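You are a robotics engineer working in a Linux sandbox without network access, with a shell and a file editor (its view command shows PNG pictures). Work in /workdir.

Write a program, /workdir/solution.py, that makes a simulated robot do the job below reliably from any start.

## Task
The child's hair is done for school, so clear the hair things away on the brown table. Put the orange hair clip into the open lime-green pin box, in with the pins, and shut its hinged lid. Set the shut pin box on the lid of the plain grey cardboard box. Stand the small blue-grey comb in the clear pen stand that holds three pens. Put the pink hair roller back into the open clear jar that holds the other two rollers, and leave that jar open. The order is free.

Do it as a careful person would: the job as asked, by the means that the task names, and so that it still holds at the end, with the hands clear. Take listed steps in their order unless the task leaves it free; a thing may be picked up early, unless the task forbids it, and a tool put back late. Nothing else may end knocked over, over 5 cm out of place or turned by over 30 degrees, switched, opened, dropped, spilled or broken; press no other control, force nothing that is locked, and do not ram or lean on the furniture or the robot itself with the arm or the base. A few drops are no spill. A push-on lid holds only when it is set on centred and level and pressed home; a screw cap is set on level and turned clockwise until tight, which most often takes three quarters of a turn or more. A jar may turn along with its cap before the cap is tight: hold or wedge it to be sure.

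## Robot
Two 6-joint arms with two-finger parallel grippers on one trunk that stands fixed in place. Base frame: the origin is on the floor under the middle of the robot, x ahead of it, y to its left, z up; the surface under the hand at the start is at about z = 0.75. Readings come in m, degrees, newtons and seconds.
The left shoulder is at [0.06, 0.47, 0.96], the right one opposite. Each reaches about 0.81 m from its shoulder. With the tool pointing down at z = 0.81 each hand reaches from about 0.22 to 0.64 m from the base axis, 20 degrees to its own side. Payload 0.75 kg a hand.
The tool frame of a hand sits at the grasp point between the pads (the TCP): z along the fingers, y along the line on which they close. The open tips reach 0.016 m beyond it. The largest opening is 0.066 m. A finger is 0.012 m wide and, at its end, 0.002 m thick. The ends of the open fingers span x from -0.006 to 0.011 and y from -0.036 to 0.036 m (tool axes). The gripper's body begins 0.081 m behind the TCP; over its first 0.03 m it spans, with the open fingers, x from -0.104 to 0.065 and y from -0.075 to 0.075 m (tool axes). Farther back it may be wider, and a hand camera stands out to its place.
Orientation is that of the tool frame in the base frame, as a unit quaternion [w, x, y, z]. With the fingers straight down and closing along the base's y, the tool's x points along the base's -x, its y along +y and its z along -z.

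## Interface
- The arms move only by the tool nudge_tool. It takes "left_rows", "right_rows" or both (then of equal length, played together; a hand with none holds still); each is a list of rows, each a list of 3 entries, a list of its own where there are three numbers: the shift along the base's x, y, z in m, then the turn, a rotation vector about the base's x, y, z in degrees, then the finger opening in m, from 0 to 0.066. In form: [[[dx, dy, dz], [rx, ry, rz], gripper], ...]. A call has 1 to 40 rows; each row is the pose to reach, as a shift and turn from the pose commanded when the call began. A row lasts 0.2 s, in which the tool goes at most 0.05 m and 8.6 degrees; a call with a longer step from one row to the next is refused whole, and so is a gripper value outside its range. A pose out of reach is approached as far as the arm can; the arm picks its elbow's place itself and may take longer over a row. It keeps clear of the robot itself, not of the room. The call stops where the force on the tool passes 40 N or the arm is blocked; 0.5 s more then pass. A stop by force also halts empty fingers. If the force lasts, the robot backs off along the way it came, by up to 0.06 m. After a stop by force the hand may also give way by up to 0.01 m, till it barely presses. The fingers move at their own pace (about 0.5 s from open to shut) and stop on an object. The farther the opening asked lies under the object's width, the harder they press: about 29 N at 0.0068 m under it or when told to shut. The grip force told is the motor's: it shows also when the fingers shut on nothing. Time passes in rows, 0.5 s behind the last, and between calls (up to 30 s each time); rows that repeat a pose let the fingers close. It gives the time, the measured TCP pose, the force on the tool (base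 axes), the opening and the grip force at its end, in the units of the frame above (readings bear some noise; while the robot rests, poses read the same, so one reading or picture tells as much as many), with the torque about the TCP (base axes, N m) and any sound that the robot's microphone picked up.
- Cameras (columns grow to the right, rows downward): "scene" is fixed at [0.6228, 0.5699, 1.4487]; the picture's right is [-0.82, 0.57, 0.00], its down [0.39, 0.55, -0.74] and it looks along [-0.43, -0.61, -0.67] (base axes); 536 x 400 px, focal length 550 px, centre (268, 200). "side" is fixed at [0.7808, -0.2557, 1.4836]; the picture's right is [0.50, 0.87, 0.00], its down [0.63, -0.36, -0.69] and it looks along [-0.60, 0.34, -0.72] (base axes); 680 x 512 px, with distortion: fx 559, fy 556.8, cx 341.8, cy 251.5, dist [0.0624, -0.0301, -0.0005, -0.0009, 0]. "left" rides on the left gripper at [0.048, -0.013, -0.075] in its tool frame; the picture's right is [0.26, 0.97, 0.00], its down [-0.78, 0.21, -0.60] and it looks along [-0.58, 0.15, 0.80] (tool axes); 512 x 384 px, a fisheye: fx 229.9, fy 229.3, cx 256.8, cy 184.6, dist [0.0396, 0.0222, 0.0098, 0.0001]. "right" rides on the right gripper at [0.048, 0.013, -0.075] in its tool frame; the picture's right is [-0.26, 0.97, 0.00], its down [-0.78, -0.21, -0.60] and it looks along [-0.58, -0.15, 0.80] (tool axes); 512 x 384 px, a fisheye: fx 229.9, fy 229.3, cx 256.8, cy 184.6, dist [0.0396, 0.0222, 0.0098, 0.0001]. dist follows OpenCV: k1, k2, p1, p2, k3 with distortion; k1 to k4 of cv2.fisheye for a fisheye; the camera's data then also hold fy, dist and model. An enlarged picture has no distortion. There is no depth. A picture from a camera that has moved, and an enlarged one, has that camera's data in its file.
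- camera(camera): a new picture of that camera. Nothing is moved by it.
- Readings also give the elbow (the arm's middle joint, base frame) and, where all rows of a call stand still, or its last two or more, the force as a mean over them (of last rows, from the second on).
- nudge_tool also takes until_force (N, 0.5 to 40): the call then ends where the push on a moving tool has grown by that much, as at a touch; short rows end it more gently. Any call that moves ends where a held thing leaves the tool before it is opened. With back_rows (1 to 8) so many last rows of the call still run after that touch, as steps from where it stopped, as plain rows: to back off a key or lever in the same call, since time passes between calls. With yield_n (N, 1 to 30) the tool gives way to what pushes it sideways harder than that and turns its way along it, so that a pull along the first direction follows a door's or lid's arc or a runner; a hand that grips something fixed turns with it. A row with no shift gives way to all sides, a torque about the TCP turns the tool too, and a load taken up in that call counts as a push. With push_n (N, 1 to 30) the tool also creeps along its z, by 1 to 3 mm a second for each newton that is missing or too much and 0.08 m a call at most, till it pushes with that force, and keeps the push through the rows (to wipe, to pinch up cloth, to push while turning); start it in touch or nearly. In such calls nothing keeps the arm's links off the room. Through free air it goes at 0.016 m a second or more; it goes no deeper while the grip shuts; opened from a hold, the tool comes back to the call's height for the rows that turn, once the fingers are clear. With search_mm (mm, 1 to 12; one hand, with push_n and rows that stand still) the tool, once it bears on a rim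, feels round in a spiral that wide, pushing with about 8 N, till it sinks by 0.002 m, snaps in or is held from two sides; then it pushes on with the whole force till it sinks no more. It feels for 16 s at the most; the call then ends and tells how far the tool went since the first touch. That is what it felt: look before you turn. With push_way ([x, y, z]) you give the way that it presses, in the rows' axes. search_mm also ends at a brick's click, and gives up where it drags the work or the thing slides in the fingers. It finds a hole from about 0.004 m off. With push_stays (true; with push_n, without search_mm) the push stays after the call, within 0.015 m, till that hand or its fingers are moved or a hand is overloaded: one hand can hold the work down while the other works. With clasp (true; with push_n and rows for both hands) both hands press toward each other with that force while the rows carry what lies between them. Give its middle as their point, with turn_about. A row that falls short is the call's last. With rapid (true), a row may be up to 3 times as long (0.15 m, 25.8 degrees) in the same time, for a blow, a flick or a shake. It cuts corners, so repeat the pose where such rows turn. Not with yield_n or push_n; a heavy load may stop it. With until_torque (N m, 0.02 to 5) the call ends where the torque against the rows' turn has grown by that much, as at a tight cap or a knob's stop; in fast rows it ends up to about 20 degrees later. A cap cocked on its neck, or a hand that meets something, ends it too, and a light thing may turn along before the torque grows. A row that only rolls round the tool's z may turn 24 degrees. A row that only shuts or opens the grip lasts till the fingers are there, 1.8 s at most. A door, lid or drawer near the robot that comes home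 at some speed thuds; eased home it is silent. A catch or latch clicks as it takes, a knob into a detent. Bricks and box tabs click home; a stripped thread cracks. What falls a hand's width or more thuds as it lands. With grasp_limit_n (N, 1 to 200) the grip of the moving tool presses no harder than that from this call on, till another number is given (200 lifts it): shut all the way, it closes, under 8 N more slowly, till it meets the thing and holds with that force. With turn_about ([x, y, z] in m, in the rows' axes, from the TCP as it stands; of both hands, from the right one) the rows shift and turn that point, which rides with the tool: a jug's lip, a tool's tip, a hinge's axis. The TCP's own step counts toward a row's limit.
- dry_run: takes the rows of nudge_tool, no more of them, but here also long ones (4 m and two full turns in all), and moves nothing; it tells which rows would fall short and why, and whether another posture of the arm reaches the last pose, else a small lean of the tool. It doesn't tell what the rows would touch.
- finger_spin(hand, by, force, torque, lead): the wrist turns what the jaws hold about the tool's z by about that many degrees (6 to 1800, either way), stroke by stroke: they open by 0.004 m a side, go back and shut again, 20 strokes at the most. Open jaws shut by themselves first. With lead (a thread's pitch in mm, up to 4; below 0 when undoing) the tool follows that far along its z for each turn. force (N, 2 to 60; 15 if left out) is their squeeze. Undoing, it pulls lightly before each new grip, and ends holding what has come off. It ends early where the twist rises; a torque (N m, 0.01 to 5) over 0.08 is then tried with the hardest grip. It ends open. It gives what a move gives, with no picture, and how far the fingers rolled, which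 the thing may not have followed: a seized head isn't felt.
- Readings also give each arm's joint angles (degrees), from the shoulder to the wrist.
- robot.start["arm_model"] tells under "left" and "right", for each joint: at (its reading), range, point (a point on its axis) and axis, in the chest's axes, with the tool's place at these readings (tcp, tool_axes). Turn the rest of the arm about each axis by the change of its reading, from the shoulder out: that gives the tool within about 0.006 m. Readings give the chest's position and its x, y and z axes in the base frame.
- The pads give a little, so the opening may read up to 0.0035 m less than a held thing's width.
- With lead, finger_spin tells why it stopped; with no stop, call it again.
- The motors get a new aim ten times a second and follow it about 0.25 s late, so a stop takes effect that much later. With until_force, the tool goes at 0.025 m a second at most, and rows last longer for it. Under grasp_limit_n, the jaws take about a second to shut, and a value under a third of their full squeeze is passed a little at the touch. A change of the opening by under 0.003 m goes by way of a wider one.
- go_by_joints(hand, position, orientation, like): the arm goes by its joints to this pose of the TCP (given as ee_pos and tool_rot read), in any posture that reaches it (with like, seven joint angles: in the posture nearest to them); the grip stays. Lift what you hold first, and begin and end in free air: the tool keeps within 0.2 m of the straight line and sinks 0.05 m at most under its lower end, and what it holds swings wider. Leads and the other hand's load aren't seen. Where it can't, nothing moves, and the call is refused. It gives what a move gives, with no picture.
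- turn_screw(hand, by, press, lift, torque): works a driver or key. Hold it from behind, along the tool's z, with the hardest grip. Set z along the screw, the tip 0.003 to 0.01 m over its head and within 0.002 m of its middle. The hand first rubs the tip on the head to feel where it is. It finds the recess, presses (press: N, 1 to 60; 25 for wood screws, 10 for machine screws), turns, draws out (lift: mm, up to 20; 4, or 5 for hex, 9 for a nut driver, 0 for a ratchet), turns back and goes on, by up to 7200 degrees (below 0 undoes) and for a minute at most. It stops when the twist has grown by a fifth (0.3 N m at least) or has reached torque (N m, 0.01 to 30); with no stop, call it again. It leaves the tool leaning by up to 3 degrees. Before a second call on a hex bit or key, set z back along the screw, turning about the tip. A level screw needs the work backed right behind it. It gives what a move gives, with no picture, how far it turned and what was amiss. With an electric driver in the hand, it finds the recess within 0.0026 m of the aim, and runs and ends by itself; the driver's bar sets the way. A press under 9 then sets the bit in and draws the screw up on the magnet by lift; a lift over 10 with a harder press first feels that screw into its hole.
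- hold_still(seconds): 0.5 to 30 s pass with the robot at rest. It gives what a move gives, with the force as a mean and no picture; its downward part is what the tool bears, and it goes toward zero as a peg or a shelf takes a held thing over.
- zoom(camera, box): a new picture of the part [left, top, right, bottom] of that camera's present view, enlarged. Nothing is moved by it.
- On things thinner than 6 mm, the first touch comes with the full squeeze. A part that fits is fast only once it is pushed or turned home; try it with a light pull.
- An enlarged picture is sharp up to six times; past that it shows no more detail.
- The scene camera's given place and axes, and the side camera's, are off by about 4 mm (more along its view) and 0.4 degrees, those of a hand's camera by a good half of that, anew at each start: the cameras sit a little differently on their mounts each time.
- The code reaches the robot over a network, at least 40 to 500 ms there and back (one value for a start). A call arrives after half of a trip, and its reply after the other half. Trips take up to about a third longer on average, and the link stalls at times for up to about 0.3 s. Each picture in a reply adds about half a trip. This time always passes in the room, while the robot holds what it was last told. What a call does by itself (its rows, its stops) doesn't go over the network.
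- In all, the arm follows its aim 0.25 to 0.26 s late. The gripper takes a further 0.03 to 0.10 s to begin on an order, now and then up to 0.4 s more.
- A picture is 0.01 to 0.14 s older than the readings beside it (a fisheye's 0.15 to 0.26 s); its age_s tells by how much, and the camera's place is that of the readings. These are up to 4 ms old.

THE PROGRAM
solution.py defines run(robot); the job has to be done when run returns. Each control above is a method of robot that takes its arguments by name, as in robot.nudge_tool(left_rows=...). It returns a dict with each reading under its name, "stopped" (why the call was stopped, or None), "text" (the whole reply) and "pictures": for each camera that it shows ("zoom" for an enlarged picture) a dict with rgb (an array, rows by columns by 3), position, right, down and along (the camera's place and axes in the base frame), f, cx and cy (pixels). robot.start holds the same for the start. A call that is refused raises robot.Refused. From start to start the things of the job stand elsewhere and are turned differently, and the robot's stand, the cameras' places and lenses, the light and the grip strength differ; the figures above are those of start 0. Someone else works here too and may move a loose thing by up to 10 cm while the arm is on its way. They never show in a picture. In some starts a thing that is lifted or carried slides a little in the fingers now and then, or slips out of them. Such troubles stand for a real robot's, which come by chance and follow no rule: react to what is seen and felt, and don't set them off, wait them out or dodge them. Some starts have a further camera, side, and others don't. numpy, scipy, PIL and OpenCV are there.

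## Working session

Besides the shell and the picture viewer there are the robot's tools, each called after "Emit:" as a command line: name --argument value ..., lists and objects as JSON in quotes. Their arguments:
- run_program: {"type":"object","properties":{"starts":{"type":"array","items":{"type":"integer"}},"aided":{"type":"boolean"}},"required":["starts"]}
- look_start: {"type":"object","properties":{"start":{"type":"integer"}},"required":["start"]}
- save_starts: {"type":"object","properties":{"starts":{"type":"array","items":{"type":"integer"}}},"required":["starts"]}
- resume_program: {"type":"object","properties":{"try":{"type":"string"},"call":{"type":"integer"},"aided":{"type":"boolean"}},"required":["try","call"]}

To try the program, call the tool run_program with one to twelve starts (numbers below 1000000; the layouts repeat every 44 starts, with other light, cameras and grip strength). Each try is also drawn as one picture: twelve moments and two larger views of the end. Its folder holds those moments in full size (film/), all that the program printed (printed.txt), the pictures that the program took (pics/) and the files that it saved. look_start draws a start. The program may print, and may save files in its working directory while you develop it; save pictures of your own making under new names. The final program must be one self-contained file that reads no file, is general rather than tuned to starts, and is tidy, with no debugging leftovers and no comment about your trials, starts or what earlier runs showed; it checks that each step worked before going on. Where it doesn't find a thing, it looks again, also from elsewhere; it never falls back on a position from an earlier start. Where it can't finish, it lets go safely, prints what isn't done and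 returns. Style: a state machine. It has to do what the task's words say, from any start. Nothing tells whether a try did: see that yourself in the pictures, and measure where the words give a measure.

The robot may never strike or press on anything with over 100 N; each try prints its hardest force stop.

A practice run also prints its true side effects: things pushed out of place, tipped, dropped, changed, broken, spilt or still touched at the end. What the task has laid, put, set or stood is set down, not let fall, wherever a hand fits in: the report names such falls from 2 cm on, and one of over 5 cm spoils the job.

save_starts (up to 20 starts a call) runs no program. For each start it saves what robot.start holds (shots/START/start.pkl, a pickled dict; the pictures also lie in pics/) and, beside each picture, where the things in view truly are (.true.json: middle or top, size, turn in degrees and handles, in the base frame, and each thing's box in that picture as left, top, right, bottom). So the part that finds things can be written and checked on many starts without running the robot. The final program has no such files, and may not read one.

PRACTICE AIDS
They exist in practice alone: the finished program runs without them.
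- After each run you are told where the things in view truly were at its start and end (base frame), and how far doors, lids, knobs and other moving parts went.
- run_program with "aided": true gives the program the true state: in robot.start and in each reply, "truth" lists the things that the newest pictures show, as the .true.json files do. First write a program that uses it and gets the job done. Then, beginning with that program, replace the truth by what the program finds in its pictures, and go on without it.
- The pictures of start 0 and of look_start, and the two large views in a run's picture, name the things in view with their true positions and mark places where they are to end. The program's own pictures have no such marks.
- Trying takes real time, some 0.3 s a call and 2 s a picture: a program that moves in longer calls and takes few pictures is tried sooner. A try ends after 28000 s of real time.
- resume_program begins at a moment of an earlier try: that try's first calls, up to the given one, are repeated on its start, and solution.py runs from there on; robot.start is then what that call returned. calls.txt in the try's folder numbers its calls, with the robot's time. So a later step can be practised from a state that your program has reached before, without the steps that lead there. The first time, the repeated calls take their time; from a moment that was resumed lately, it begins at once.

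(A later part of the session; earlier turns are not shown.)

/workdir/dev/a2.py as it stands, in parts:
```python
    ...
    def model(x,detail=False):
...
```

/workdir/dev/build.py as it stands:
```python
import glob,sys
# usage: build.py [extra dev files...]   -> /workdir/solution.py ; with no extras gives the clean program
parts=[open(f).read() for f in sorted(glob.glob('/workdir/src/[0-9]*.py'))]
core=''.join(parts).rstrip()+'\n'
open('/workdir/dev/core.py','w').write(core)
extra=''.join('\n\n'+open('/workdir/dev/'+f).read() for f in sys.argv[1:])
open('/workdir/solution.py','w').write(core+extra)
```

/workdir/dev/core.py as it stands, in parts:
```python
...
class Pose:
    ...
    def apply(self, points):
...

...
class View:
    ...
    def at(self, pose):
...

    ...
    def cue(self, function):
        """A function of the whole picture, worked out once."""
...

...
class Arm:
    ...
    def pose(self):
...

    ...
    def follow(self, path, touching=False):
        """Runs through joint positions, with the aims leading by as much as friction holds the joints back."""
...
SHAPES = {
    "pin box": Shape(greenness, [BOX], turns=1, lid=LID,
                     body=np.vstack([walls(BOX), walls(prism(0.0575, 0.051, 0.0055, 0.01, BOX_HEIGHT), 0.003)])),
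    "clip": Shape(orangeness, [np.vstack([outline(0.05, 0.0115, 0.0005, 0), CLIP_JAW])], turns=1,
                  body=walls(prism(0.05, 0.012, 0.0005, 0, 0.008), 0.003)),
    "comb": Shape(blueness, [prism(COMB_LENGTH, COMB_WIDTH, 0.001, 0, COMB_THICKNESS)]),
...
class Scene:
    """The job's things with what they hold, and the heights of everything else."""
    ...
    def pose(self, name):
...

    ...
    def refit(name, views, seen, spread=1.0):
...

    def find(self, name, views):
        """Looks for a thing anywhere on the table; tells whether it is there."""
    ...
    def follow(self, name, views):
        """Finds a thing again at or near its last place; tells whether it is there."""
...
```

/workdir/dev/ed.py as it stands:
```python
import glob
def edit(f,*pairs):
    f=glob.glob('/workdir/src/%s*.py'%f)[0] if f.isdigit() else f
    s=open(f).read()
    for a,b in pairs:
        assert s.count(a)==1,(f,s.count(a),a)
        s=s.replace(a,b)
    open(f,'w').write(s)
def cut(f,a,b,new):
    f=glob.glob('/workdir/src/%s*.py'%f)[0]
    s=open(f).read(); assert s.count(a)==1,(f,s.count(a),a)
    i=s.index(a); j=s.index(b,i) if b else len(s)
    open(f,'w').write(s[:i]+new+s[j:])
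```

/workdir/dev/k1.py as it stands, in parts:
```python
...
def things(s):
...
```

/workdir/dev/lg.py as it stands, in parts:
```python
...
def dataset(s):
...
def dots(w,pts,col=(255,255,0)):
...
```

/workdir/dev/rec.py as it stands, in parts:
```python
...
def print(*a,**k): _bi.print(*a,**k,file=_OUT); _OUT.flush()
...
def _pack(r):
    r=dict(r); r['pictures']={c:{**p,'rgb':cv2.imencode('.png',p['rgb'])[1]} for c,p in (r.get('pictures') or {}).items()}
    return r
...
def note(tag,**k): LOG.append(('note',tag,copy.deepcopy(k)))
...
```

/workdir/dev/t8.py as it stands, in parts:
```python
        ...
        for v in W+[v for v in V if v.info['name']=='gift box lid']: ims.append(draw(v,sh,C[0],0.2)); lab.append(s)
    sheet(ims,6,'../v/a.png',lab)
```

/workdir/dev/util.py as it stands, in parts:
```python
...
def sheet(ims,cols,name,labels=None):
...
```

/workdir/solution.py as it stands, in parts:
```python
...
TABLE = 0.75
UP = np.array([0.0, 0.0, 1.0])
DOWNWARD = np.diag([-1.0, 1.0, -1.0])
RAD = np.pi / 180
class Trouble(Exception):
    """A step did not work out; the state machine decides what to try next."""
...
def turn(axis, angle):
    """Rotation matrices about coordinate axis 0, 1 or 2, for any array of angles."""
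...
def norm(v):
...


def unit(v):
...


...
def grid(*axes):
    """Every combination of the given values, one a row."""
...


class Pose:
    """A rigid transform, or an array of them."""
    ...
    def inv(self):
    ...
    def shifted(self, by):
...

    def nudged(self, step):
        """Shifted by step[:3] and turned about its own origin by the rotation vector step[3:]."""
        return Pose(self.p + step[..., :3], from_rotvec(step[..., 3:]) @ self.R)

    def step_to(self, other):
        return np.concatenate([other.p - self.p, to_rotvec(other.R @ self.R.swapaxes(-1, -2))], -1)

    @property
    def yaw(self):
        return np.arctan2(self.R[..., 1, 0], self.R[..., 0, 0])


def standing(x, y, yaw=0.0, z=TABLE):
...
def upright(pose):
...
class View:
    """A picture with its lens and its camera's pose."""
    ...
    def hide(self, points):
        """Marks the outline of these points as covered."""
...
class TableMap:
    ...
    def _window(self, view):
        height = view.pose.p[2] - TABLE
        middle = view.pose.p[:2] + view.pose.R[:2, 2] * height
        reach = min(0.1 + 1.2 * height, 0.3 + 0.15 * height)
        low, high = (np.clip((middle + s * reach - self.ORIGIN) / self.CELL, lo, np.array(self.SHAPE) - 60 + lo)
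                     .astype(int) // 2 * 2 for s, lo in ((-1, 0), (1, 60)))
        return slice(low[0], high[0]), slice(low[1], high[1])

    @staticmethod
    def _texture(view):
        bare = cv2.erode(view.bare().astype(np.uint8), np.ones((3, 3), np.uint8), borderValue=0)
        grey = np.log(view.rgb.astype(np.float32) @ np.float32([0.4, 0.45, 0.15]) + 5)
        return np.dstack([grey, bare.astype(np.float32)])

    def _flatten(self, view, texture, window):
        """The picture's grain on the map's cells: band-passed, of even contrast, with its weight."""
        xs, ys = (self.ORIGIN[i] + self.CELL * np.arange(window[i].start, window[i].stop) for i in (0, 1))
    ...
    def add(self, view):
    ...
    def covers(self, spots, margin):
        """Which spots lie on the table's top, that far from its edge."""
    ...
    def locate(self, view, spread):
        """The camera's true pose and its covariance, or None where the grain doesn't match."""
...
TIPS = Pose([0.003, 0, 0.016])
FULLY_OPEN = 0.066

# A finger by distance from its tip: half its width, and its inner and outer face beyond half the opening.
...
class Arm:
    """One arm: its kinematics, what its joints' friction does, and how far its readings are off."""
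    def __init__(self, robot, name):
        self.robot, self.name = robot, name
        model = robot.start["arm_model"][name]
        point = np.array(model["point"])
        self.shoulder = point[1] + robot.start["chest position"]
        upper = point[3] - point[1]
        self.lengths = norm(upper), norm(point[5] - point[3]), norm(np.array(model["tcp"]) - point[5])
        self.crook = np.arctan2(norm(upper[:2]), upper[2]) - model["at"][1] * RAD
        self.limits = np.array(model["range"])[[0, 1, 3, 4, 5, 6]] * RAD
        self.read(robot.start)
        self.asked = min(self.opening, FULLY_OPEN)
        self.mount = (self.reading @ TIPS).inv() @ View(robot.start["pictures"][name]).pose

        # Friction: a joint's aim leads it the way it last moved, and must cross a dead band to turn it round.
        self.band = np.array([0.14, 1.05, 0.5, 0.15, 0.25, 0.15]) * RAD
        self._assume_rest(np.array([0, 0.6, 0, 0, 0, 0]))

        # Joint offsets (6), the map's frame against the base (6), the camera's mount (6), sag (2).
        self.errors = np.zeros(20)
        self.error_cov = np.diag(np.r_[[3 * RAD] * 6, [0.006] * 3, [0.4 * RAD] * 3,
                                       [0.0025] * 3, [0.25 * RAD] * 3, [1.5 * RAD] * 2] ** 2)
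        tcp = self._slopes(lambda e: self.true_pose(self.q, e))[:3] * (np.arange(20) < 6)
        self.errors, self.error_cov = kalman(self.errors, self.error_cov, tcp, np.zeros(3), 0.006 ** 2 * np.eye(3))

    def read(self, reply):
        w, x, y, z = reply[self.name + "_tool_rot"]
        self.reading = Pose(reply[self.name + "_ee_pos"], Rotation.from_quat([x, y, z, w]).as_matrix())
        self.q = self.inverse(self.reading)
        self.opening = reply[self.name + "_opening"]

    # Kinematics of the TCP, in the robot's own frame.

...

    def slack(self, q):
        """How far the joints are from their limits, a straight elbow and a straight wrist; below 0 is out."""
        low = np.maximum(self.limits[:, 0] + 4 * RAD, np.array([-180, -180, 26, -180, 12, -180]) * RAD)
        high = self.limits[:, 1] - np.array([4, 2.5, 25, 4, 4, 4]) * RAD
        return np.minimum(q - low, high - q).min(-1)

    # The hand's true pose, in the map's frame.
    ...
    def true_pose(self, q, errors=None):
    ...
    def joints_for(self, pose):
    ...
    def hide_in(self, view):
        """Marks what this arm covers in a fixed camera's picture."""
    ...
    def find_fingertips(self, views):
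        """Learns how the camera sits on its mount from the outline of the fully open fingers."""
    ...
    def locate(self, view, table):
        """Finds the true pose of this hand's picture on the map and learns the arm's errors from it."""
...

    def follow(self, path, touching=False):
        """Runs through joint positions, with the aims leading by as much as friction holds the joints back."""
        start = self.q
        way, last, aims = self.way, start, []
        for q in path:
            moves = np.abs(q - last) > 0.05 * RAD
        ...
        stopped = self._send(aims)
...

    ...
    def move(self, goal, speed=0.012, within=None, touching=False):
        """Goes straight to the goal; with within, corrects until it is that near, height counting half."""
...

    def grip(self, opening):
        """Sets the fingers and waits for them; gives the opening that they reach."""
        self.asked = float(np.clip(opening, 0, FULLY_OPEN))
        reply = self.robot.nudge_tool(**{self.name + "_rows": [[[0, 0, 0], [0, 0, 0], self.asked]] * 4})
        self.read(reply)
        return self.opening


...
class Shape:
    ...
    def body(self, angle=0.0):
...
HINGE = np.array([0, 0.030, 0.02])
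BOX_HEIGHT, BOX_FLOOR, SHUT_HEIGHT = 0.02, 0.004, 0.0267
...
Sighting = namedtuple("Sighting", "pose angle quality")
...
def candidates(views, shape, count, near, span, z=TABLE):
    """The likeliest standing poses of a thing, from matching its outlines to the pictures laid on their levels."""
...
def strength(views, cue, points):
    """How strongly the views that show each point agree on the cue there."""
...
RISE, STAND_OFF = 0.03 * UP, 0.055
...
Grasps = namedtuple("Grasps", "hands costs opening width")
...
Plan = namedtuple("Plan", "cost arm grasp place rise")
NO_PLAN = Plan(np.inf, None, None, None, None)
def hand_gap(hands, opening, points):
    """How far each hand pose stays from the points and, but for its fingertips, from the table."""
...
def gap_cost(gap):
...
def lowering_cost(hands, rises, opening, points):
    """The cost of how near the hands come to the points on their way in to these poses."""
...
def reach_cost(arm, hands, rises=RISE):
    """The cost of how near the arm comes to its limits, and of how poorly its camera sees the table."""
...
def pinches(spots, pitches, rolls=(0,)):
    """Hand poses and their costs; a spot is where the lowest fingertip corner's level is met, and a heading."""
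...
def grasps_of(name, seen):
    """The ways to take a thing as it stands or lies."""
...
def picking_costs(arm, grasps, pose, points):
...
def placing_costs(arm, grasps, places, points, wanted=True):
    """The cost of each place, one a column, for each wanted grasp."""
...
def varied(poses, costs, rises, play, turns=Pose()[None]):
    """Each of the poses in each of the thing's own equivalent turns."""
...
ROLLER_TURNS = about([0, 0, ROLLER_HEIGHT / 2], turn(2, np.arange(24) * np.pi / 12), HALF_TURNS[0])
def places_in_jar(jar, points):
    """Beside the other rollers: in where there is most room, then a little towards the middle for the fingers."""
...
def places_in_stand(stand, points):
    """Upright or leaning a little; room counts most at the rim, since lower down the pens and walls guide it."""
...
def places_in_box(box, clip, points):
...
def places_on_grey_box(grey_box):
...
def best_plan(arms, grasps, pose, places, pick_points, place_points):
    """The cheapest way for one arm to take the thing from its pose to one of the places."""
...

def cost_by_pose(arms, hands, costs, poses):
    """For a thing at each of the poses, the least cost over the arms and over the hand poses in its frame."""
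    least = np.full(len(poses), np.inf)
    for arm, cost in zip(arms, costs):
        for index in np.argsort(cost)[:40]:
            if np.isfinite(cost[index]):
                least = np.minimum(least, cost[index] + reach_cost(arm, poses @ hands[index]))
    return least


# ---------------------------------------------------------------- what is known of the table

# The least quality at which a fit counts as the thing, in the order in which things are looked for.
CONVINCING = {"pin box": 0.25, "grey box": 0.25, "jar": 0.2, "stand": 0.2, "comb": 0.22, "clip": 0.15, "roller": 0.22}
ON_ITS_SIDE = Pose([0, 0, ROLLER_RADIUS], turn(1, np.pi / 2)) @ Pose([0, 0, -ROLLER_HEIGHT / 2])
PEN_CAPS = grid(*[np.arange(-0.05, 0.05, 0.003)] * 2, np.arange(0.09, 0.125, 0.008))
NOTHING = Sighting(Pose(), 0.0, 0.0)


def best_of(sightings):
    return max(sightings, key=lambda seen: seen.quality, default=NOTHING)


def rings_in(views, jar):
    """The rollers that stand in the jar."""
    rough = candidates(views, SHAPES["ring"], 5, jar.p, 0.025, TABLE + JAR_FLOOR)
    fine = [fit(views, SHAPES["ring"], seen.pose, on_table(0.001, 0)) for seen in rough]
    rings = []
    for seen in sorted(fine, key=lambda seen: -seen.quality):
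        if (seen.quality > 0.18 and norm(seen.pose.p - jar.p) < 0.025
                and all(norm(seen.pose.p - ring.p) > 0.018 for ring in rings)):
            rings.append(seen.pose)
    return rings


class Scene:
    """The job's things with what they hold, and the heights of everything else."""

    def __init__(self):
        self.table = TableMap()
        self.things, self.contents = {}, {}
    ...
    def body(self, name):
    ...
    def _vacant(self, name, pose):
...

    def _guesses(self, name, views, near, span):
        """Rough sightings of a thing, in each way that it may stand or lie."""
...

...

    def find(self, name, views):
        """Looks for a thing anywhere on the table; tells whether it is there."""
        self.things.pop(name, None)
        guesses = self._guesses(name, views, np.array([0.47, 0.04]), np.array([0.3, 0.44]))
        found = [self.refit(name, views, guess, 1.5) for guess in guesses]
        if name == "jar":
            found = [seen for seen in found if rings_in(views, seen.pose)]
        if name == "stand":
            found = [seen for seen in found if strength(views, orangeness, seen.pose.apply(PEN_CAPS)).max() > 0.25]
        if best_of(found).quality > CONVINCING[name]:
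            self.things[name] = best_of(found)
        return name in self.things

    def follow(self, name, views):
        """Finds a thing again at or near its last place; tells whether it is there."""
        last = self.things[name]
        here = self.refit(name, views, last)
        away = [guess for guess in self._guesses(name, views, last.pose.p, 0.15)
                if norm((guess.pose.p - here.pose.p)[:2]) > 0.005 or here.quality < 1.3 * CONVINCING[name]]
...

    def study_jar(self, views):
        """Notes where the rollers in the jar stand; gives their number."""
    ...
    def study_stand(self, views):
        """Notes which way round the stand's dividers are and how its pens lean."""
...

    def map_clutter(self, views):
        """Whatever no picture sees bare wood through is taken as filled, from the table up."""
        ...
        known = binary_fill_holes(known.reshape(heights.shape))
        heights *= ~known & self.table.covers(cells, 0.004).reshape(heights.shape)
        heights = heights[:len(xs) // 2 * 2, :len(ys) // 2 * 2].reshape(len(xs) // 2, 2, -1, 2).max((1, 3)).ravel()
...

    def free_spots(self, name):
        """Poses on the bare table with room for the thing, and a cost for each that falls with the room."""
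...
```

View /workdir/v/a.png

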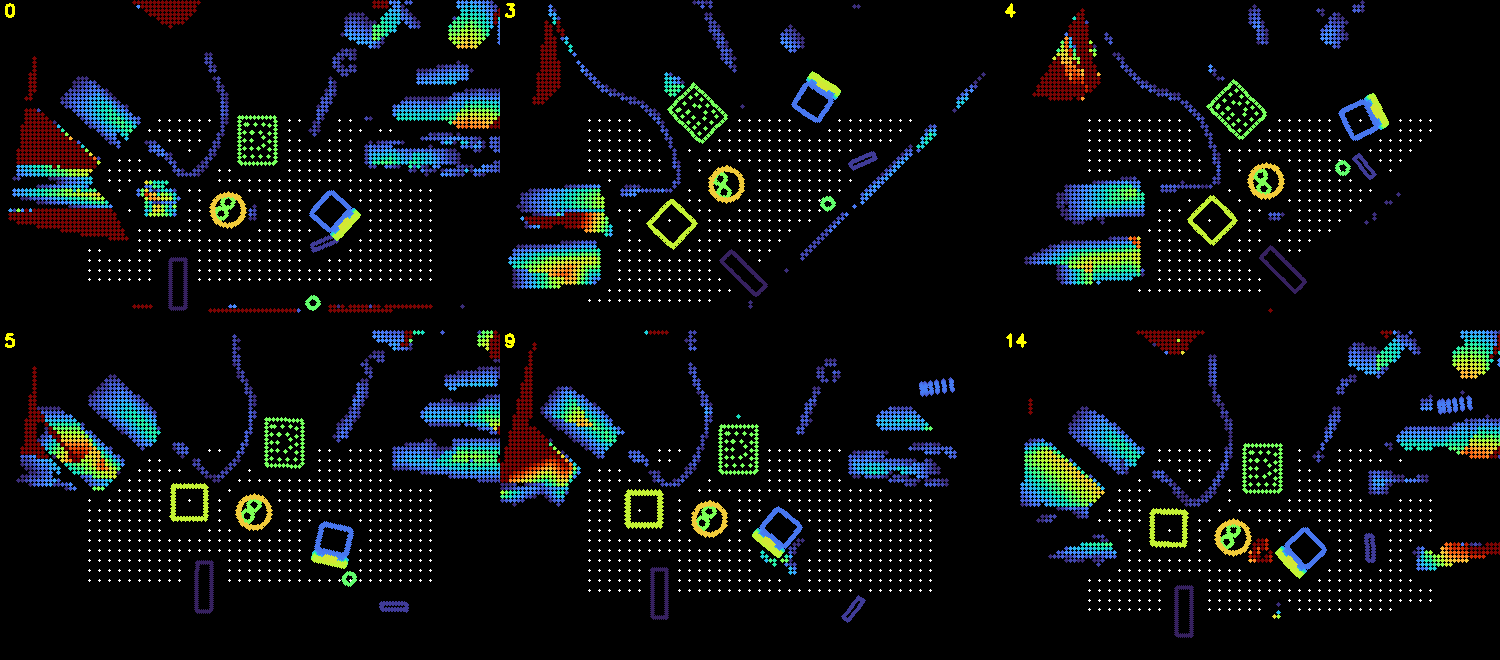

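```bash
cd /workdir/dev; cat t8.py | head -12; cat > s3.py <<'E'
from t8 import *
ims=[];lab=[]
for s in (27,20,9,5):
    T,V=dataset(s); W=[v for v in V if v.info['name']=='survey']+[V[1]]
    S=Scene(); S.find('comb',W); b=S.things['comb']
    for v in [v for v in V if v.info['name'].startswith('fine comb low')]:
        h=S.refit('comb',[v],b); S.follow('comb',[v]); f=S.things['comb']; S.things['comb']=b
        w=v.at(v.pose); w.rgb=v.rgb.copy(); dots(w,h.pose.apply(SHAPES['comb'].points),(255,255,0)); dots(w,f.pose.apply(SHAPES['comb'].points),(255,0,0))
        ims.append(w.rgb[:300,100:400]); lab.append('%d %.2f %.2f'%(s,h.quality,f.quality))
        ims.append(np.dstack([np.uint8(np.clip(v.cue(blueness)*130+40,0,255))]*3)[:300,100:400]); lab.append('')
sheet(ims,4,'../v/a.png',lab)
E
python3 s3.py
```

```text
from lg import *
import sys
def draw(v,sh,S,size,px=300):
    parts=[S.pose.apply(p) for p in sh.parts(S.angle)]; A=np.vstack(parts); w=crop(v,(A.min(0)+A.max(0))/2,size,px)
    a,b,t,_=edge_probes(v,sh,parts); dots(w,A[a]+t*(A[b]-A[a]),(0,255,255)); return w.rgb
if __name__=='__main__':
    ims=[];lab=[]
    for s in (3,4,9,27):
        T,V=dataset(s); W=[v for v in V if v.info['name']=='survey']+[V[1]]; print(T['gift box lid'])
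        sh=SHAPES['grey box']; C=candidates(W,sh,5)
        for v in W+[v for v in V if v.info['name']=='gift box lid']: ims.append(draw(v,sh,C[0],0.2)); lab.append(s)
    sheet(ims,6,'../v/a.png',lab)
```

View /workdir/v/a.png

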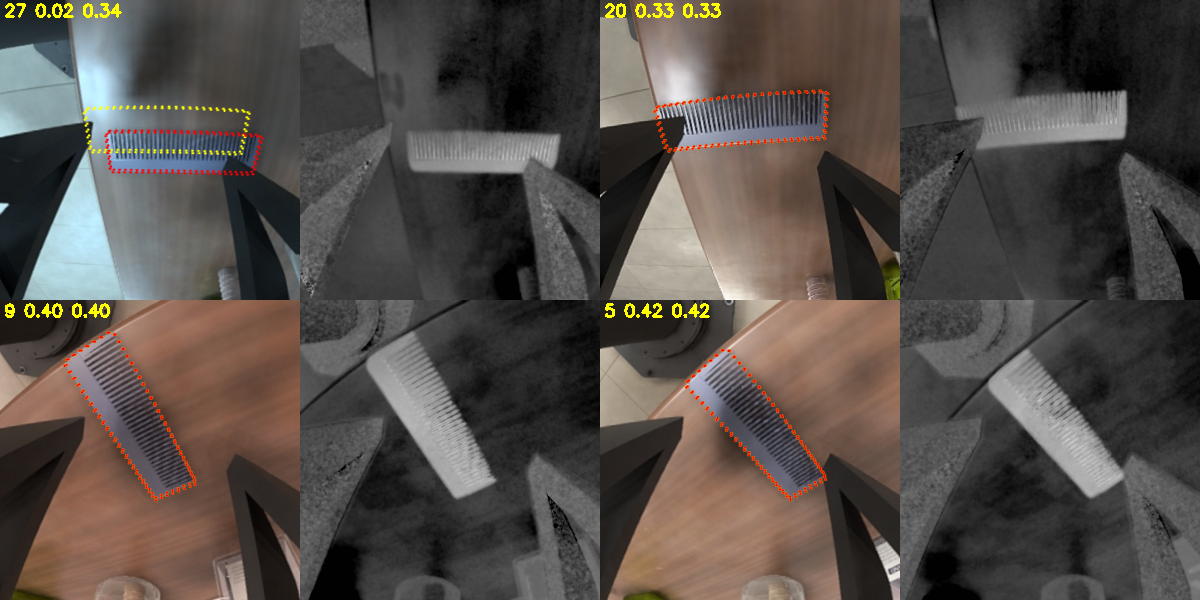

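```bash
cd /workdir/dev; python3 - <<'E'
from ed import *
cut('70','    def _guesses(','    @staticmethod','''    def _guesses(self, name, views, near, span, lying=False):
        """Rough sightings of a thing, in each way that it may be turned."""
        form = name if name != "roller" else "lying roller" if lying else "ring"
        quarters = {"pin box": range(4), "clip": (0, 2)}.get(name, [0])
        angles = np.array([0, 35, 70, 100]) * RAD if name == "pin box" else [0.0]
        rough = [seen for seen in candidates(views, SHAPES[form], 6, near, span) if self._vacant(name, seen.pose)]
        return [Sighting(seen.pose @ standing(0, 0, quarter * np.pi / 2, 0) @ (ON_ITS_SIDE if lying else Pose()), angle, 0)
                for seen in rough[:4] if seen.quality > 0.6 * rough[0].quality for quarter in quarters for angle in angles]

''')
cut('70','    def find(self','    def follow(','''    def find(self, name, views):
        """Looks for a thing anywhere within reach; tells whether it is there."""
        self.things.pop(name, None)
        for lying in (False, True)[:1 + (name == "roller")]:
            guesses = self._guesses(name, views, np.array([0.42, 0.04]), np.array([0.25, 0.44]), lying)
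            found = [self.refit(name, views, guess, 1.5) for guess in guesses]
            if name == "jar":
                found = [seen for seen in found if rings_in(views, seen.pose)]
            if name == "stand":
                found = [seen for seen in found if strength(views, orangeness, seen.pose.apply(PEN_CAPS)).max() > 0.1]
            if best_of(found).quality > CONVINCING[name]:
                self.things[name] = best_of(found)
                return True
        return False

''')
edit('70',('last.pose.p, 0.15)','last.pose.p, 0.12, not upright(last.pose))'),
('self.table.covers(cells, 0.004)','self.table.covers(cells, 0.02)'),
('''    def map_clutter(''','''    def stow(self, name, holder):
        """Counts a thing among its holder's contents from now on."""
        points = self.pose(holder).inv().apply(self.body(name))
        self.contents[holder] = np.vstack([points, self.contents.get(holder, points[:0])])
        del self.things[name]

    def map_clutter('''))
edit('30',('''        self.opening = reply[self.name + "_opening"]
''','''        self.opening = reply[self.name + "_opening"]
        self.clicked = self.clicked or "click" in reply.get("text", "")
'''),('''        self.read(robot.start)
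''','''        self.clicked = False
        self.read(robot.start)
'''),
('''    def slack(self, q):
        """How far the joints are from their limits, a straight elbow and a straight wrist; below 0 is out."""
        low = np.maximum(self.limits[:, 0] + 4 * RAD, np.array([-180, -180, 26, -180, 12, -180]) * RAD)
        high = self.limits[:, 1] - np.array([4, 2.5, 25, 4, 4, 4]) * RAD
        return np.minimum(q - low, high - q).min(-1)
''','''    def slack(self, q):
        """How far the joints are from their limits, a straight elbow and a straight wrist; below 0 is out."""
        return np.minimum(q - self.low, self.high - q).min(-1)
'''),
('''        self.limits = np.array(model["range"])[[0, 1, 3, 4, 5, 6]] * RAD
''','''        low, high = np.array(model["range"])[[0, 1, 3, 4, 5, 6]].T
        self.low = np.maximum(low + 4, [-180, -180, 26, -180, 12, -180]) * RAD
        self.high = (high - [4, 2.5, 25, 4, 4, 4]) * RAD
'''),
('''    @property
    def pose(self):''','''    def raised(self, q, heights):
        """Joint positions with the hand higher by each of the heights, as nearly as the joints allow."""
        path = self.joints_for(self.true_pose(q).shifted(heights[:, None] * UP))
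        path = np.where(np.abs(path - q).max(0) < 1.2, path, q)
        return np.clip(path, np.minimum(self.low, q), np.maximum(self.high, q))

    @property
    def pose(self):'''))
cut('30','    def grip(self',None,'''    def grip(self, opening):
        """Sets the fingers and waits for them; gives the opening that they reach."""
        self.asked = float(np.clip(opening, 0, FULLY_OPEN))
        rows = [[[0, 0, 0], [0, 0, 0], self.asked]] * 3
        self.read(self.robot.nudge_tool(**{self.name + "_rows": rows}, grasp_limit_n=SQUEEZE))
        return self.opening
''')
edit('30',('FULLY_OPEN = 0.066\n','FULLY_OPEN, SQUEEZE = 0.066, 20\n'))
cut('60','def cost_by_pose(',None,'''def cost_by_pose(arms, hands, costs, poses):
    """For a thing at each of the poses, the least cost over the arms and over the hand poses in its frame."""
    least = np.full(len(poses), np.inf)
    for arm, cost in zip(arms, costs):
        for index in np.argsort(cost)[:30]:
            if np.isfinite(cost[index]):
                least = np.minimum(least, cost[index] + reach_cost(arm, poses @ hands[index]))
    return least


def lid_sweep(angle):
    """A fingertip's way, in the pin box's frame, from behind the open lid round the hinge to the shut lid's top."""
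    angles = np.linspace(angle + 24 * RAD, 0, 16)
    return HINGE + turn(0, -angles) @ [0, -0.047, SHUT_HEIGHT - BOX_HEIGHT]


def plan_shutting(arms, box, points, box_points):
    """The cheapest arm and hand orientation to swing the lid shut with; the plan's place is where it sets out."""
    sweep = box.pose.apply(lid_sweep(box.angle))
    hands, costs = pinches([[0, 0, 0, box.pose.yaw + k * np.pi / 6] for k in range(6)], range(-45, 46, 15), (-12, 0, 12))
    start = Pose(sweep[0], hands.R)
    costs = 0.5 * costs + lowering_cost(start, RISE, 0, np.vstack([points, box_points]))
    costs += sum(gap_cost(hand_gap(Pose(tip, hands.R), 0, points)) for tip in sweep[[5, 10, 15]])
    costs += 3 * np.clip(hands.R[:, :, 2] @ box.pose.R[:, 1], 0, 1) ** 2
    plans = []
    for arm in arms:
        path = arm.joints_for(Pose(sweep[:, None], hands.R))
        total = costs + np.max([reach_cost(arm, Pose(tip, hands.R)) for tip in sweep[::3]], 0)
        total[np.ptp(path, axis=0).max(-1) > 1.2] = np.inf
        plans.append(Plan(total.min(), arm, None, start[total.argmin()], RISE))
    return min(plans, key=lambda plan: plan.cost)


def vantage(arm, target, distance, heading, points):
    """A hand pose that looks down at the target, as steeply as the arm can, with its cost."""
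    tilt, further = grid(np.arange(0, 51, 10) * RAD, [0, 0.03, 0.06]).T
    R = turn(2, np.arctan2(*(target - arm.shoulder)[1::-1])) @ turn(1, -tilt) @ turn(2, heading) @ DOWNWARD
    hands = Pose(target + 0.015 * R[..., 0] - (distance + further)[:, None] * R[..., 2], R)
    able = (arm.slack(arm.joints_for(hands)) > 2 * RAD) & (hand_gap(hands, FULLY_OPEN, points) > 0.025)
    costs = np.where(able, tilt ** 2 + 5 * further, np.inf)
    return costs.min(), hands[costs.argmin()]


def route(arm, goal, load, points, pace):
    """Joint positions up, across and down to the goal, no higher than it takes to keep the hand and its load clear."""
    tree, ends = cKDTree(points), (arm.q, arm.joints_for(goal))

    def clearance(path):
        hands = arm.true_pose(path)
        carried = hands.apply(load)
        return min(tree.query(carried)[0].min(), carried[..., 2].min() - TABLE, hand_gap(hands, arm.opening, points).min())

    best, enough = (0.004, None), 0.022
    for level in TABLE + np.arange(0, 0.31, 0.025):
        rises = [max(level - pose.p[2], 0) for pose in (arm.pose, goal)]
        up, down = (arm.raised(q, np.linspace(0, rise, 2 + int(rise / 0.018))) for q, rise in zip(ends, rises))
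        count = 2 * int(np.abs((down[-1] - up[-1]) * [1, 1, 1, 0.7, 0.7, 0.6]).max() / pace) + 3
        across = np.linspace(up[-1], down[-1], count)
        gap = clearance(across)
        if gap > best[0] and all(clearance(leg) > min(0.003, clearance(leg[:1]) - 0.001) for leg in (up, down)):
            best = gap, np.vstack([up[1:], across[::2], down[::-1]])
            if gap > enough:
                break
    if best[1] is None or arm.slack(ends[1]) < -2 * RAD:
        raise Trouble(f"the {arm.name} arm finds no clear way")
    return best[1]
''')
E
cat > ../src/80_job.py <<'E'


# ---------------------------------------------------------------- the job

# Each step with the step that must be done before it and its words, and what each thing goes into or onto.
STEPS = {"roller": (None, "put the roller into the jar"), "comb": (None, "stand the comb in the pen stand"),
         "clip": (None, "put the clip into the pin box"), "lid": ("clip", "shut the pin box"),
         "pin box": ("lid", "set the pin box on the grey box")}
HOLDERS = {"roller": "jar", "comb": "stand", "clip": "pin box", "pin box": "grey box"}

# Where the left hand looks over the table from, as x, y and heading, in turn for each survey; the right one mirrors it.
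LOOKOUTS = ([(0.25, 0.12, 0), (0.45, 0.27, -75)], [(0.36, 0.1, -35), (0.42, 0.2, 20)])
PARKED = (0.28, 0.47, 0)
EASY, MOST_TRIES, MOST_TROUBLES = 8.0, 14, 12


def lookout(arm, x, y, heading):
    side = np.sign(arm.shoulder[1])
    return Pose([x, side * y, 1.0], turn(2, side * heading * RAD) @ DOWNWARD)


def pivoting(thing, pivot, axes, shifts, turns):
    """The ways in which a thing may be off: shifted along the axes, or turned about them through the pivot."""
    spins = axes.T * np.array(turns)[:, None] * RAD
    return np.vstack([np.c_[axes.T * np.array(shifts)[:, None], 0 * spins], np.c_[np.cross(spins, thing.p - pivot), spins]])


class Job:
    """The state machine: each state is a method that gives the next state."""

    def __init__(self, robot):
        self.robot, self.scene = robot, Scene()
        self.arms = [Arm(robot, name) for name in ("left", "right")]
        self.arm = self.arms[0]
        self.done, self.tries = set(), Counter()
        self.step = self.name = self.holder = self.plan = self.held_at = None
        self.scene.table.add(self.fixed_view(robot.start["pictures"]["scene"]))

    # Looking.

    def picture(self, camera):
        return self.robot.camera(camera=camera)["pictures"][camera]

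    def fixed_view(self, picture):
        view = View(picture)
        for arm in self.arms:
            arm.hide_in(view)
        return view

    def look(self):
        view = View(self.picture(self.arm.name))
        view.located = self.arm.locate(view, self.scene.table)
        return view

    def inspect(self, name):
        """Close views of a thing from two sides."""
        target, points = self.scene.pose(name).p * [1, 1, 0] + self.scene.body(name)[:, 2].max() * UP, self.scene.points()
        choices = {arm: [vantage(arm, target, 0.075, heading * RAD, points) for heading in (-60, 60)] for arm in self.arms}
        self.use(min(self.arms, key=lambda arm: sum(c for c, _ in choices[arm]) - 0.5 * (arm is self.arm)))
        self.arm.grip(FULLY_OPEN)
        views = []
        for cost, hand in sorted(choices[self.arm], key=lambda c: norm(self.arm.joints_for(c[1]) - self.arm.q)):
            if np.isfinite(cost):
                self.travel(hand)
                views.append(self.look())
        if not views:
            raise Trouble(f"no hand can look at the {name}")
        return views

    def has_moved(self, name, view):
        """Finds a thing again in this view, with the scene camera's help if need be; tells whether it was moved."""
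        before = self.scene.pose(name)
        if self.held_at is not None:
            view.hide(self.arm.pose.apply(self.load()))
        if not (self.scene.follow(name, [view]) or self.scene.follow(name, [view, self.fixed_view(self.picture("scene"))])):
            raise Trouble(f"the {name} is no longer where it was")
        step = before.step_to(self.scene.pose(name))
        return norm(step[:3]) > 0.005 or norm(step[3:]) > 6 * RAD

    def check_hold(self, view):
        """Makes sure that the thing is still held, and notes it if it has slid in the fingers."""
        if abs(self.arm.opening - self.held_at) > 0.004 or self.arm.opening < 0.001:
            raise Trouble(f"the {self.name} has slipped")
        hand, angle = self.arm.pose, self.scene.things[self.name].angle
        thing = hand @ self.plan.grasp.inv()
        modes = pivoting(thing, hand.p, hand.R, [0.002, 0.0004, 0.002], [1, 4, 1])
        steady, *slid = (fit([view], SHAPES[self.name], thing, modes * spread, angle) for spread in (0.15, 1, 3))
        if best_of(slid).quality > max(1.3 * steady.quality, CONVINCING[self.name]):
            self.plan = self.plan._replace(grasp=best_of(slid).pose.inv() @ hand)
            return False
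        return True

    # Moving.

    def load(self):
        """Points on what the hand carries, in its frame."""
        if self.held_at is None:
            return np.zeros((1, 3))
        return self.plan.grasp.inv().apply(SHAPES[self.name].body(self.scene.things[self.name].angle)[::3])

    def obstacles(self):
        return self.scene.points(*[self.name] * (self.held_at is not None))

    def travel(self, hand):
        pace = (5.5 if self.held_at is None else 3.5) * RAD
        self.arm.follow(route(self.arm, hand, self.load(), self.obstacles(), pace))

    def park(self):
        if norm(self.arm.pose.p - lookout(self.arm, *PARKED).p) > 0.04:
            self.travel(lookout(self.arm, *PARKED))

    def use(self, arm):
        if arm is not self.arm:
            self.park()
            self.arm = arm

    def lower(self, hand, rise):
        """Comes in along the rise in ever shorter moves, and backs out if something is in the way."""
        for left in (0.06, 0.04, 0.024, 0.012, 0.004, 0):
            if left < norm(rise) - 0.006:
                goal = hand.shifted(left * unit(rise))
                self.arm.move(goal, 0.006)
                if (self.arm.pose.p - goal.p) @ unit(rise) > 0.008:
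                    self.arm.move(hand.shifted(rise))
                    raise Trouble("something is in the hand's way")

    def lift(self, height):
        self.arm.follow(self.arm.raised(self.arm.q, np.linspace(0, height, 2 + int(height / 0.01))[1:]))

    # Planning.

    def places(self, name, holder):
        pose, points = self.scene.pose(holder), self.scene.points(name)
        if holder == "jar":
            return places_in_jar(pose, points)
        if holder == "stand":
            return places_in_stand(pose, points)
        if holder == "pin box":
            return places_in_box(pose, self.scene.pose(name), points)
        return places_on_grey_box(pose)

    def stopovers(self, name, arms, hands, costs):
        """Places on the table that these hand poses reach, the cheaper the easier it is to go on from there."""
        poses, own = self.scene.free_spots(name)
        own = own + 2 * norm(poses.p - self.scene.pose(name).p)
        onward, points = grasps_of(name, Sighting(standing(0, 0), 0.0, 1.0)), self.scene.points(name)
        placing = [placing_costs(arm, onward, self.places(name, HOLDERS[name]), points).min(1) for arm in self.arms]
        ahead = cost_by_pose(self.arms, onward.hands, onward.costs + np.array(placing), poses)
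        best = np.argsort(own + np.minimum(ahead, 20) + cost_by_pose(arms, hands, costs, poses))[:24]
        ahead = [min((picking_costs(arm, onward, poses[i], points) + cost).min() for arm, cost in zip(self.arms, placing))
                 for i in best]
        turns = ROLLER_TURNS if name == "roller" else Pose()[None]
        return varied(poses[best].shifted(0.0005 * UP), own[best] + np.minimum(ahead, 100), RISE, 0.009, turns)

    def plan_carrying(self, name, direct=True):
        """The best way to carry a thing: straight to its holder, or else to the table first; also gives that holder."""
        pose = self.scene.pose(name)
        grasps, points = grasps_of(name, self.scene.things[name]), (self.scene.points(), self.scene.points(name))
        plan = best_plan(self.arms, grasps, pose, self.places(name, HOLDERS[name]), *points) if direct else NO_PLAN
        if plan.cost > EASY:
            picking = [picking_costs(arm, grasps, pose, points[0]) for arm in self.arms]
            stop = best_plan(self.arms, grasps, pose, self.stopovers(name, self.arms, grasps.hands, picking), *points)
            if stop.cost + 3 < min(plan.cost, 100):
                return stop._replace(cost=stop.cost + 3), None
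        return plan, HOLDERS[name]

    def plan_step(self, step):
        """Gives the thing to handle next for this step, the plan, and the holder that it goes to."""
        if step in ("roller", "comb", "pin box"):
            return step, *self.plan_carrying(step)
        box, others = self.scene.pose("pin box"), self.scene.points("pin box", "clip", "roller")
        shut = grasps_of("pin box", Sighting(box, 0.0, 1.0))
        if min(picking_costs(arm, shut, box, others).min() for arm in self.arms) < EASY:
            if step == "lid":
                choice = "pin box", plan_shutting(self.arms, self.scene.things["pin box"], self.scene.points("pin box"),
                                                  self.scene.body("pin box")), None
            else:
                choice = "clip", *self.plan_carrying("clip")
            if np.isfinite(choice[1].cost):
                return choice
        return "pin box", *self.plan_carrying("pin box", direct=False)

    def plan_placing(self):
        """Chooses the place anew for the grip as it is; where the holder is out of reach, a place on the table."""
        arm, grasp, hands = self.arm, self.plan.grasp, self.plan.grasp[None]
        grasps = Grasps(hands, np.zeros(1), None, self.held_at + 0.001)
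        while True:
            if self.holder:
                places = self.places(self.name, self.holder)
                if self.name == "roller":
                    places = places._replace(poses=places.poses)
            else:
                places = self.stopovers(self.name, [arm], hands, [np.zeros(1)])
            swing = np.abs(arm.joints_for(places.poses @ grasp) - arm.joints_for(self.plan.place @ grasp)).max(-1)
            costs = placing_costs(arm, grasps, places, self.obstacles())[0] + np.minimum(swing, 1.5)
            if np.isfinite(costs).any():
                self.plan = self.plan._replace(place=places.poses[costs.argmin()], rise=places.rises[costs.argmin()])
                return places.play
            if not self.holder:
                raise Trouble(f"there is no place to set the {self.name} down")
            self.holder = None

    # The states.

    def survey(self):
        """Looks over the whole table, from other places each time, and finds the things."""
        self.tries["survey"] += 1
        for self.arm in self.arms:
            self.park()
        views = [self.fixed_view(self.picture("scene"))]
        self.scene.table.add(views[0])
        for self.arm in self.arms[::-1]:
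            self.arm.grip(FULLY_OPEN)
            own = []
            for spot in LOOKOUTS[(self.tries["survey"] - 1) % len(LOOKOUTS)] + [PARKED]:
                self.travel(lookout(self.arm, *spot))
                own.append(self.look())
                if own[-1].located:
                    self.scene.table.add(own[-1])
                    views.append(own[-1])
            if self.tries["survey"] == 1:
                self.arm.find_fingertips(own)
            if not any(view.located for view in own):
                raise Trouble(f"the {self.arm.name} hand's pictures don't match the table")
        for name in CONVINCING:
            if name not in self.done and not (name in self.scene.things and self.scene.follow(name, views)):
                self.scene.contents.pop(name, None)
                self.scene.find(name, views)
        self.scene.map_clutter(views)
        if "stand" in self.scene.things and "stand" not in self.scene.contents:
            self.scene.study_stand(views)
            close = self.inspect("stand")
            self.scene.follow("stand", views + close)
            self.scene.study_stand(views + close)
        if "jar" in self.scene.things and "roller" not in self.done and self.scene.study_jar(views) < 2:
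            self.scene.study_jar(self.inspect("jar"))
        return self.choose

    def choose(self):
        """Takes the first open step that is easy, or else the least hard."""
        steps = [step for step, (before, _) in STEPS.items()
                 if step not in self.done and before in self.done | {None} and self.tries[step] < MOST_TRIES]
        choices = []
        for step in steps:
            needed = {"pin box"} if step == "lid" else {step, HOLDERS[step]}
            if needed <= set(self.scene.things):
                choices.append((step, *self.plan_step(step)))
                if choices[-1][2].cost < 2 * EASY:
                    break
        choices = [choice for choice in choices if np.isfinite(choice[2].cost)]
        if not choices:
            if steps:
                raise Trouble("no way is seen to " + " or to ".join(STEPS[step][1] for step in steps))
            return self.finish
        self.step, self.name, self.plan, self.holder = min(choices, key=lambda choice: choice[2].cost)
        self.tries[self.step] += 1
        self.use(self.plan.arm)
        return self.shut if self.plan.grasp is None else self.pick

    def pick(self):
        """Comes down on the thing, looking twice on the way, and takes it."""
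        arm, name = self.arm, self.name
        grasps = grasps_of(name, self.scene.things[name])

        def hand():
            return self.scene.pose(name) @ self.plan.grasp

        above = hand().shifted(RISE)
        hovers = above.shifted(np.array([-above.R[:, 2], UP, 0.5 * UP, 0 * UP]) * STAND_OFF)
        joints = arm.joints_for(hovers)
        able = ((arm.slack(joints) > 0) & (np.abs(joints - joints[-1]).max(-1) < 1)
                & (hand_gap(hovers, FULLY_OPEN, self.scene.points()) > 0.012))
        arm.grip(FULLY_OPEN if able.any() else grasps.opening)
        self.travel(hovers[able.argmax() if able.any() else -1])
        if self.has_moved(name, self.look()):
            return self.choose
        arm.grip(grasps.opening)
        arm.move(hand().shifted(RISE + 0.015 * UP))
        arm.move(hand().shifted(RISE), 0.006)
        if self.has_moved(name, self.look()):
            return self.choose
        self.lower(hand(), RISE)
        if hand().p[2] < TABLE + 0.004:
            arm.move(hand().shifted(-0.003 * UP), touching=True)
        width = arm.grip(0)
        if not max(0.6 * grasps.width - 0.002, 0.0008) < width < grasps.width + 0.007:
            arm.grip(grasps.opening)
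            raise Trouble(f"the fingers did not close on the {name}")
        seen = self.scene.refit(name, [self.look()], self.scene.things[name], 0.6)
        if seen.quality > CONVINCING[name]:
            self.scene.things[name] = seen
        self.held_at, self.plan = width, self.plan._replace(grasp=self.scene.pose(name).inv() @ arm.pose)
        arm.move(arm.pose.shifted(RISE), 0.006)
        return self.deliver

    def deliver(self):
        """Carries the thing above its place, looks until all is as planned, lowers it and lets go."""
        arm = self.arm
        self.check_hold(self.look())
        play = self.plan_placing()
        for _ in range(6):
            above = (self.plan.place @ self.plan.grasp).shifted(self.plan.rise)
            if norm(arm.pose.step_to(above) * [1, 1, 1, 0.1, 0.1, 0.1]) > 0.02:
                self.travel(above.shifted(0.012 * UP))
            arm.move(above, 0.006)
            view = self.look()
            steady = self.check_hold(view)
            moved = self.holder and self.has_moved(self.holder, view)
            if self.holder == "jar":
                self.scene.study_jar([view])
            if self.holder or not steady:
                play = self.plan_placing()
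            above = (self.plan.place @ self.plan.grasp).shifted(self.plan.rise)
            if steady and not moved and norm(arm.pose.step_to(above) * [1, 1, 0.5, 0.05, 0.05, 0.05]) < 0.005:
                break
        else:
            raise Trouble(f"the {self.name} can't be lined up with its place")
        self.lower(self.plan.place @ self.plan.grasp, self.plan.rise)
        self.let_go(play, self.plan.rise)
        return self.verify

    def let_go(self, play, rise):
        seen = self.scene.things[self.name]
        self.scene.things[self.name] = seen._replace(pose=self.plan.place if self.holder else standing(
            *self.plan.place.apply(SHAPES[self.name].solids[0]).mean(0)[:2], self.plan.place.yaw))
        width, self.held_at = self.held_at, None
        self.arm.grip(width + 0.001 + play)
        self.arm.move(self.arm.pose.shifted(0.4 * rise), 0.004)
        self.arm.move(self.arm.pose.shifted(0.6 * rise))

    def shut(self):
        """Swings the lid over with the closed fingertips and presses it home."""
        arm, R = self.arm, self.plan.place.R
        arm.grip(FULLY_OPEN)
        self.travel(self.plan.place.shifted(2 * RISE))
        if self.has_moved("pin box", self.look()):
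            return self.choose
        box = self.scene.things["pin box"]
        sweep = Pose(box.pose.apply(lid_sweep(box.angle)), R)
        arm.grip(0.002)
        self.lower(sweep[0], 2 * RISE)
        arm.clicked = False
        arm.follow(arm.joints_for(sweep[1:-1]))
        arm.move(sweep[-1].shifted(0.002 * UP), 0.003, touching=True)
        for depth in (0.003, 0.007, 0.012, 0.018):
            if not arm.clicked:
                arm.move(sweep[-1].shifted(-depth * UP), 0.003, touching=True)
        arm.move(sweep[-1].shifted(RISE))
        self.scene.things["pin box"] = box._replace(angle=0.0)
        return self.verify

    def verify(self):
        """Looks whether the thing just handled is as it should be."""
        scene, name, holder = self.scene, self.name, self.holder
        views = self.inspect(holder or name)
        if holder is None:
            if not scene.follow(name, views):
                raise Trouble(f"the {name} is not where it was left")
            if self.plan.grasp is None and scene.things[name].angle < 4 * RAD:
                self.done.add("lid")
            return self.choose
        self.done.add(name)
        scene.stow(name, holder)
        return self.choose

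    def recover(self):
        """Frees the hand, setting down what it still holds, and starts again from a fresh look."""
        self.tries["trouble"] += 1
        if self.held_at is not None and self.arm.grip(0) < 0.4 * self.held_at:
            self.held_at = None
        if self.held_at is not None:
            self.held_at, self.holder = self.arm.opening, None
            return self.deliver
        self.lift(0.04)
        return self.survey if self.tries["trouble"] < MOST_TROUBLES else self.finish

    def finish(self):
        self.park()


def run(robot):
    job = Job(robot)
    state = job.survey
    while state and job.tries["trouble"] < 2 * MOST_TROUBLES:
        try:
            state = state()
        except (Trouble, robot.Refused) as trouble:
            print(f"Trouble: {trouble}")
            state = job.recover
    for step, (_, words) in STEPS.items():
        if step not in job.done:
            print(f"Not done: {words}")
E
cat > x_trace.py <<'E'
# development only: traces the job
import time as _t
def _tr(cls,name,after):
    f=getattr(cls,name)
    def g(self,*a,**k):
        t0=_t.process_time(); r=f(self,*a,**k); after(self,r,_t.process_time()-t0,*a); return r
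    g.__name__=name; setattr(cls,name,g)
def _pp(P): return (np.array(P.p),np.array(P.R))
def _hd(H): z=H.R[:,2]; return '(%.0f,%.0f,%.0f) tilt %.0f az %.0f cam %s'%(*((H.p-TABLE*UP)*1e3),np.arccos(-z[2])/RAD,np.arctan2(z[1],z[0])/RAD,'up' if H.R[2,0]>0 else 'dn')
JOB=[]
for _n in('survey','choose','pick','deliver','shut','verify','recover','finish'):
    def _mk(n,f):
        def g(self):
            JOB[:]=[self]; print('==',n,self.name,'call',self.robot.n); note('state',name=n,thing=self.name,holder=self.holder)
            if n=='recover' and self.tries['trouble']>=STOP_AT: return None
            r=f(self)
            if n=='choose' and r!=self.finish:
                p=self.plan; print('  plan',self.step,self.name,'->',self.holder,p.arm.name,'%.1f'%p.cost,*([_hd(self.scene.pose(self.name)@p.grasp),'=>',_hd(p.place@p.grasp)] if p.grasp is not None else [_hd(p.place)]))
            if n=='survey': print('  ',' | '.join('%s (%.0f,%.0f) %.0f° q%.2f'%(k,*v.pose.p[:2]*1e3,v.pose.yaw/RAD,v.quality) for k,v in self.scene.things.items())); note('scene',points=np.float32(self.scene.points()))
            return r
        g.__name__=n; return g
    setattr(Job,_n,_mk(_n,getattr(Job,_n)))
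STOP_AT=3
def _look(self,v,dt):
    note('view',name='%s'%self.name,hand=self.arm.name,pose=_pp(v.pose),tool=_pp(self.arm.pose),ok=v.located,hidden=np.packbits(v.hidden),held=None if self.held_at is None else _pp(self.plan.grasp),n=self.robot.n,opening=self.arm.opening,
         things={k:(_pp(s.pose),s.angle) for k,s in self.scene.things.items()})
    if not v.located or self.scene.table.match<0.55: print('  look',self.robot.n,v.located,'%.2f'%self.scene.table.match)
_tr(Job,'look',_look)
_ff=Scene.follow
def _follow(self,name,views):
    b=self.things[name]; r=_ff(self,name,views); s=self.things[name]; d=b.pose.step_to(s.pose)
    print('  follow',name,'#%d'%JOB[0].robot.n,'' if r else 'LOST',d[:2]*1e3,'%.1f° q%.2f'%(d[5]/RAD,s.quality),'lid %.1f'%(s.angle/RAD) if name=='pin box' else ''); return r
Scene.follow=_follow
_ch=Job.check_hold
def _check(self,view):
    g=self.plan.grasp; Q=[]; global fit; f0=fit
    def fit(*a,**k): s=f0(*a,**k); Q.append(s); return s
    try: r=_ch(self,view)
    finally: fit=f0
    H=self.arm.pose; d=(H.inv()@Q[0].pose@g).step_to(H.inv()@Q[1].pose@g)
    print('  hold #%d'%self.robot.n,r,'open %.1f'%(self.arm.opening*1e3),'q',*['%.2f'%s.quality for s in Q],d[:3]*1e3,d[3:]/RAD); return r
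Job.check_hold=_check
_tr(Job,'lower',lambda s,r,dt,hand,rise:print('  lowered #%d'%s.robot.n,'err',(s.arm.pose.p-hand.p)*1e3,'%.1f°'%(norm(s.arm.pose.step_to(hand)[3:])/RAD)))
_tr(Job,'plan_placing',lambda s,r,dt:print('  placing',s.holder,_hd(s.plan.place@s.plan.grasp),*(['rel',(s.scene.pose(s.holder).inv()@s.plan.place).p*1e3] if s.holder else []),'%.1fs'%dt))
_tr(Arm,'grip',lambda s,r,dt,o:o==0 and print('  grip #%d'%s.robot.n,'%.1f'%(r*1e3),'z %.1f'%((s.pose.p[2]-TABLE)*1e3)))
_tr(Scene,'study_jar',lambda s,r,dt,v:print('  rings',r,np.ravel([c.mean(0)[:2]*1e3 for c in np.split(s.contents['jar'],max(r,2))]) if r>=2 else ''))
E
python3 build.py x_trace.py rec.py; python3 -c "import ast;ast.parse(open('../solution.py').read())"
```

```text
(no output)
```

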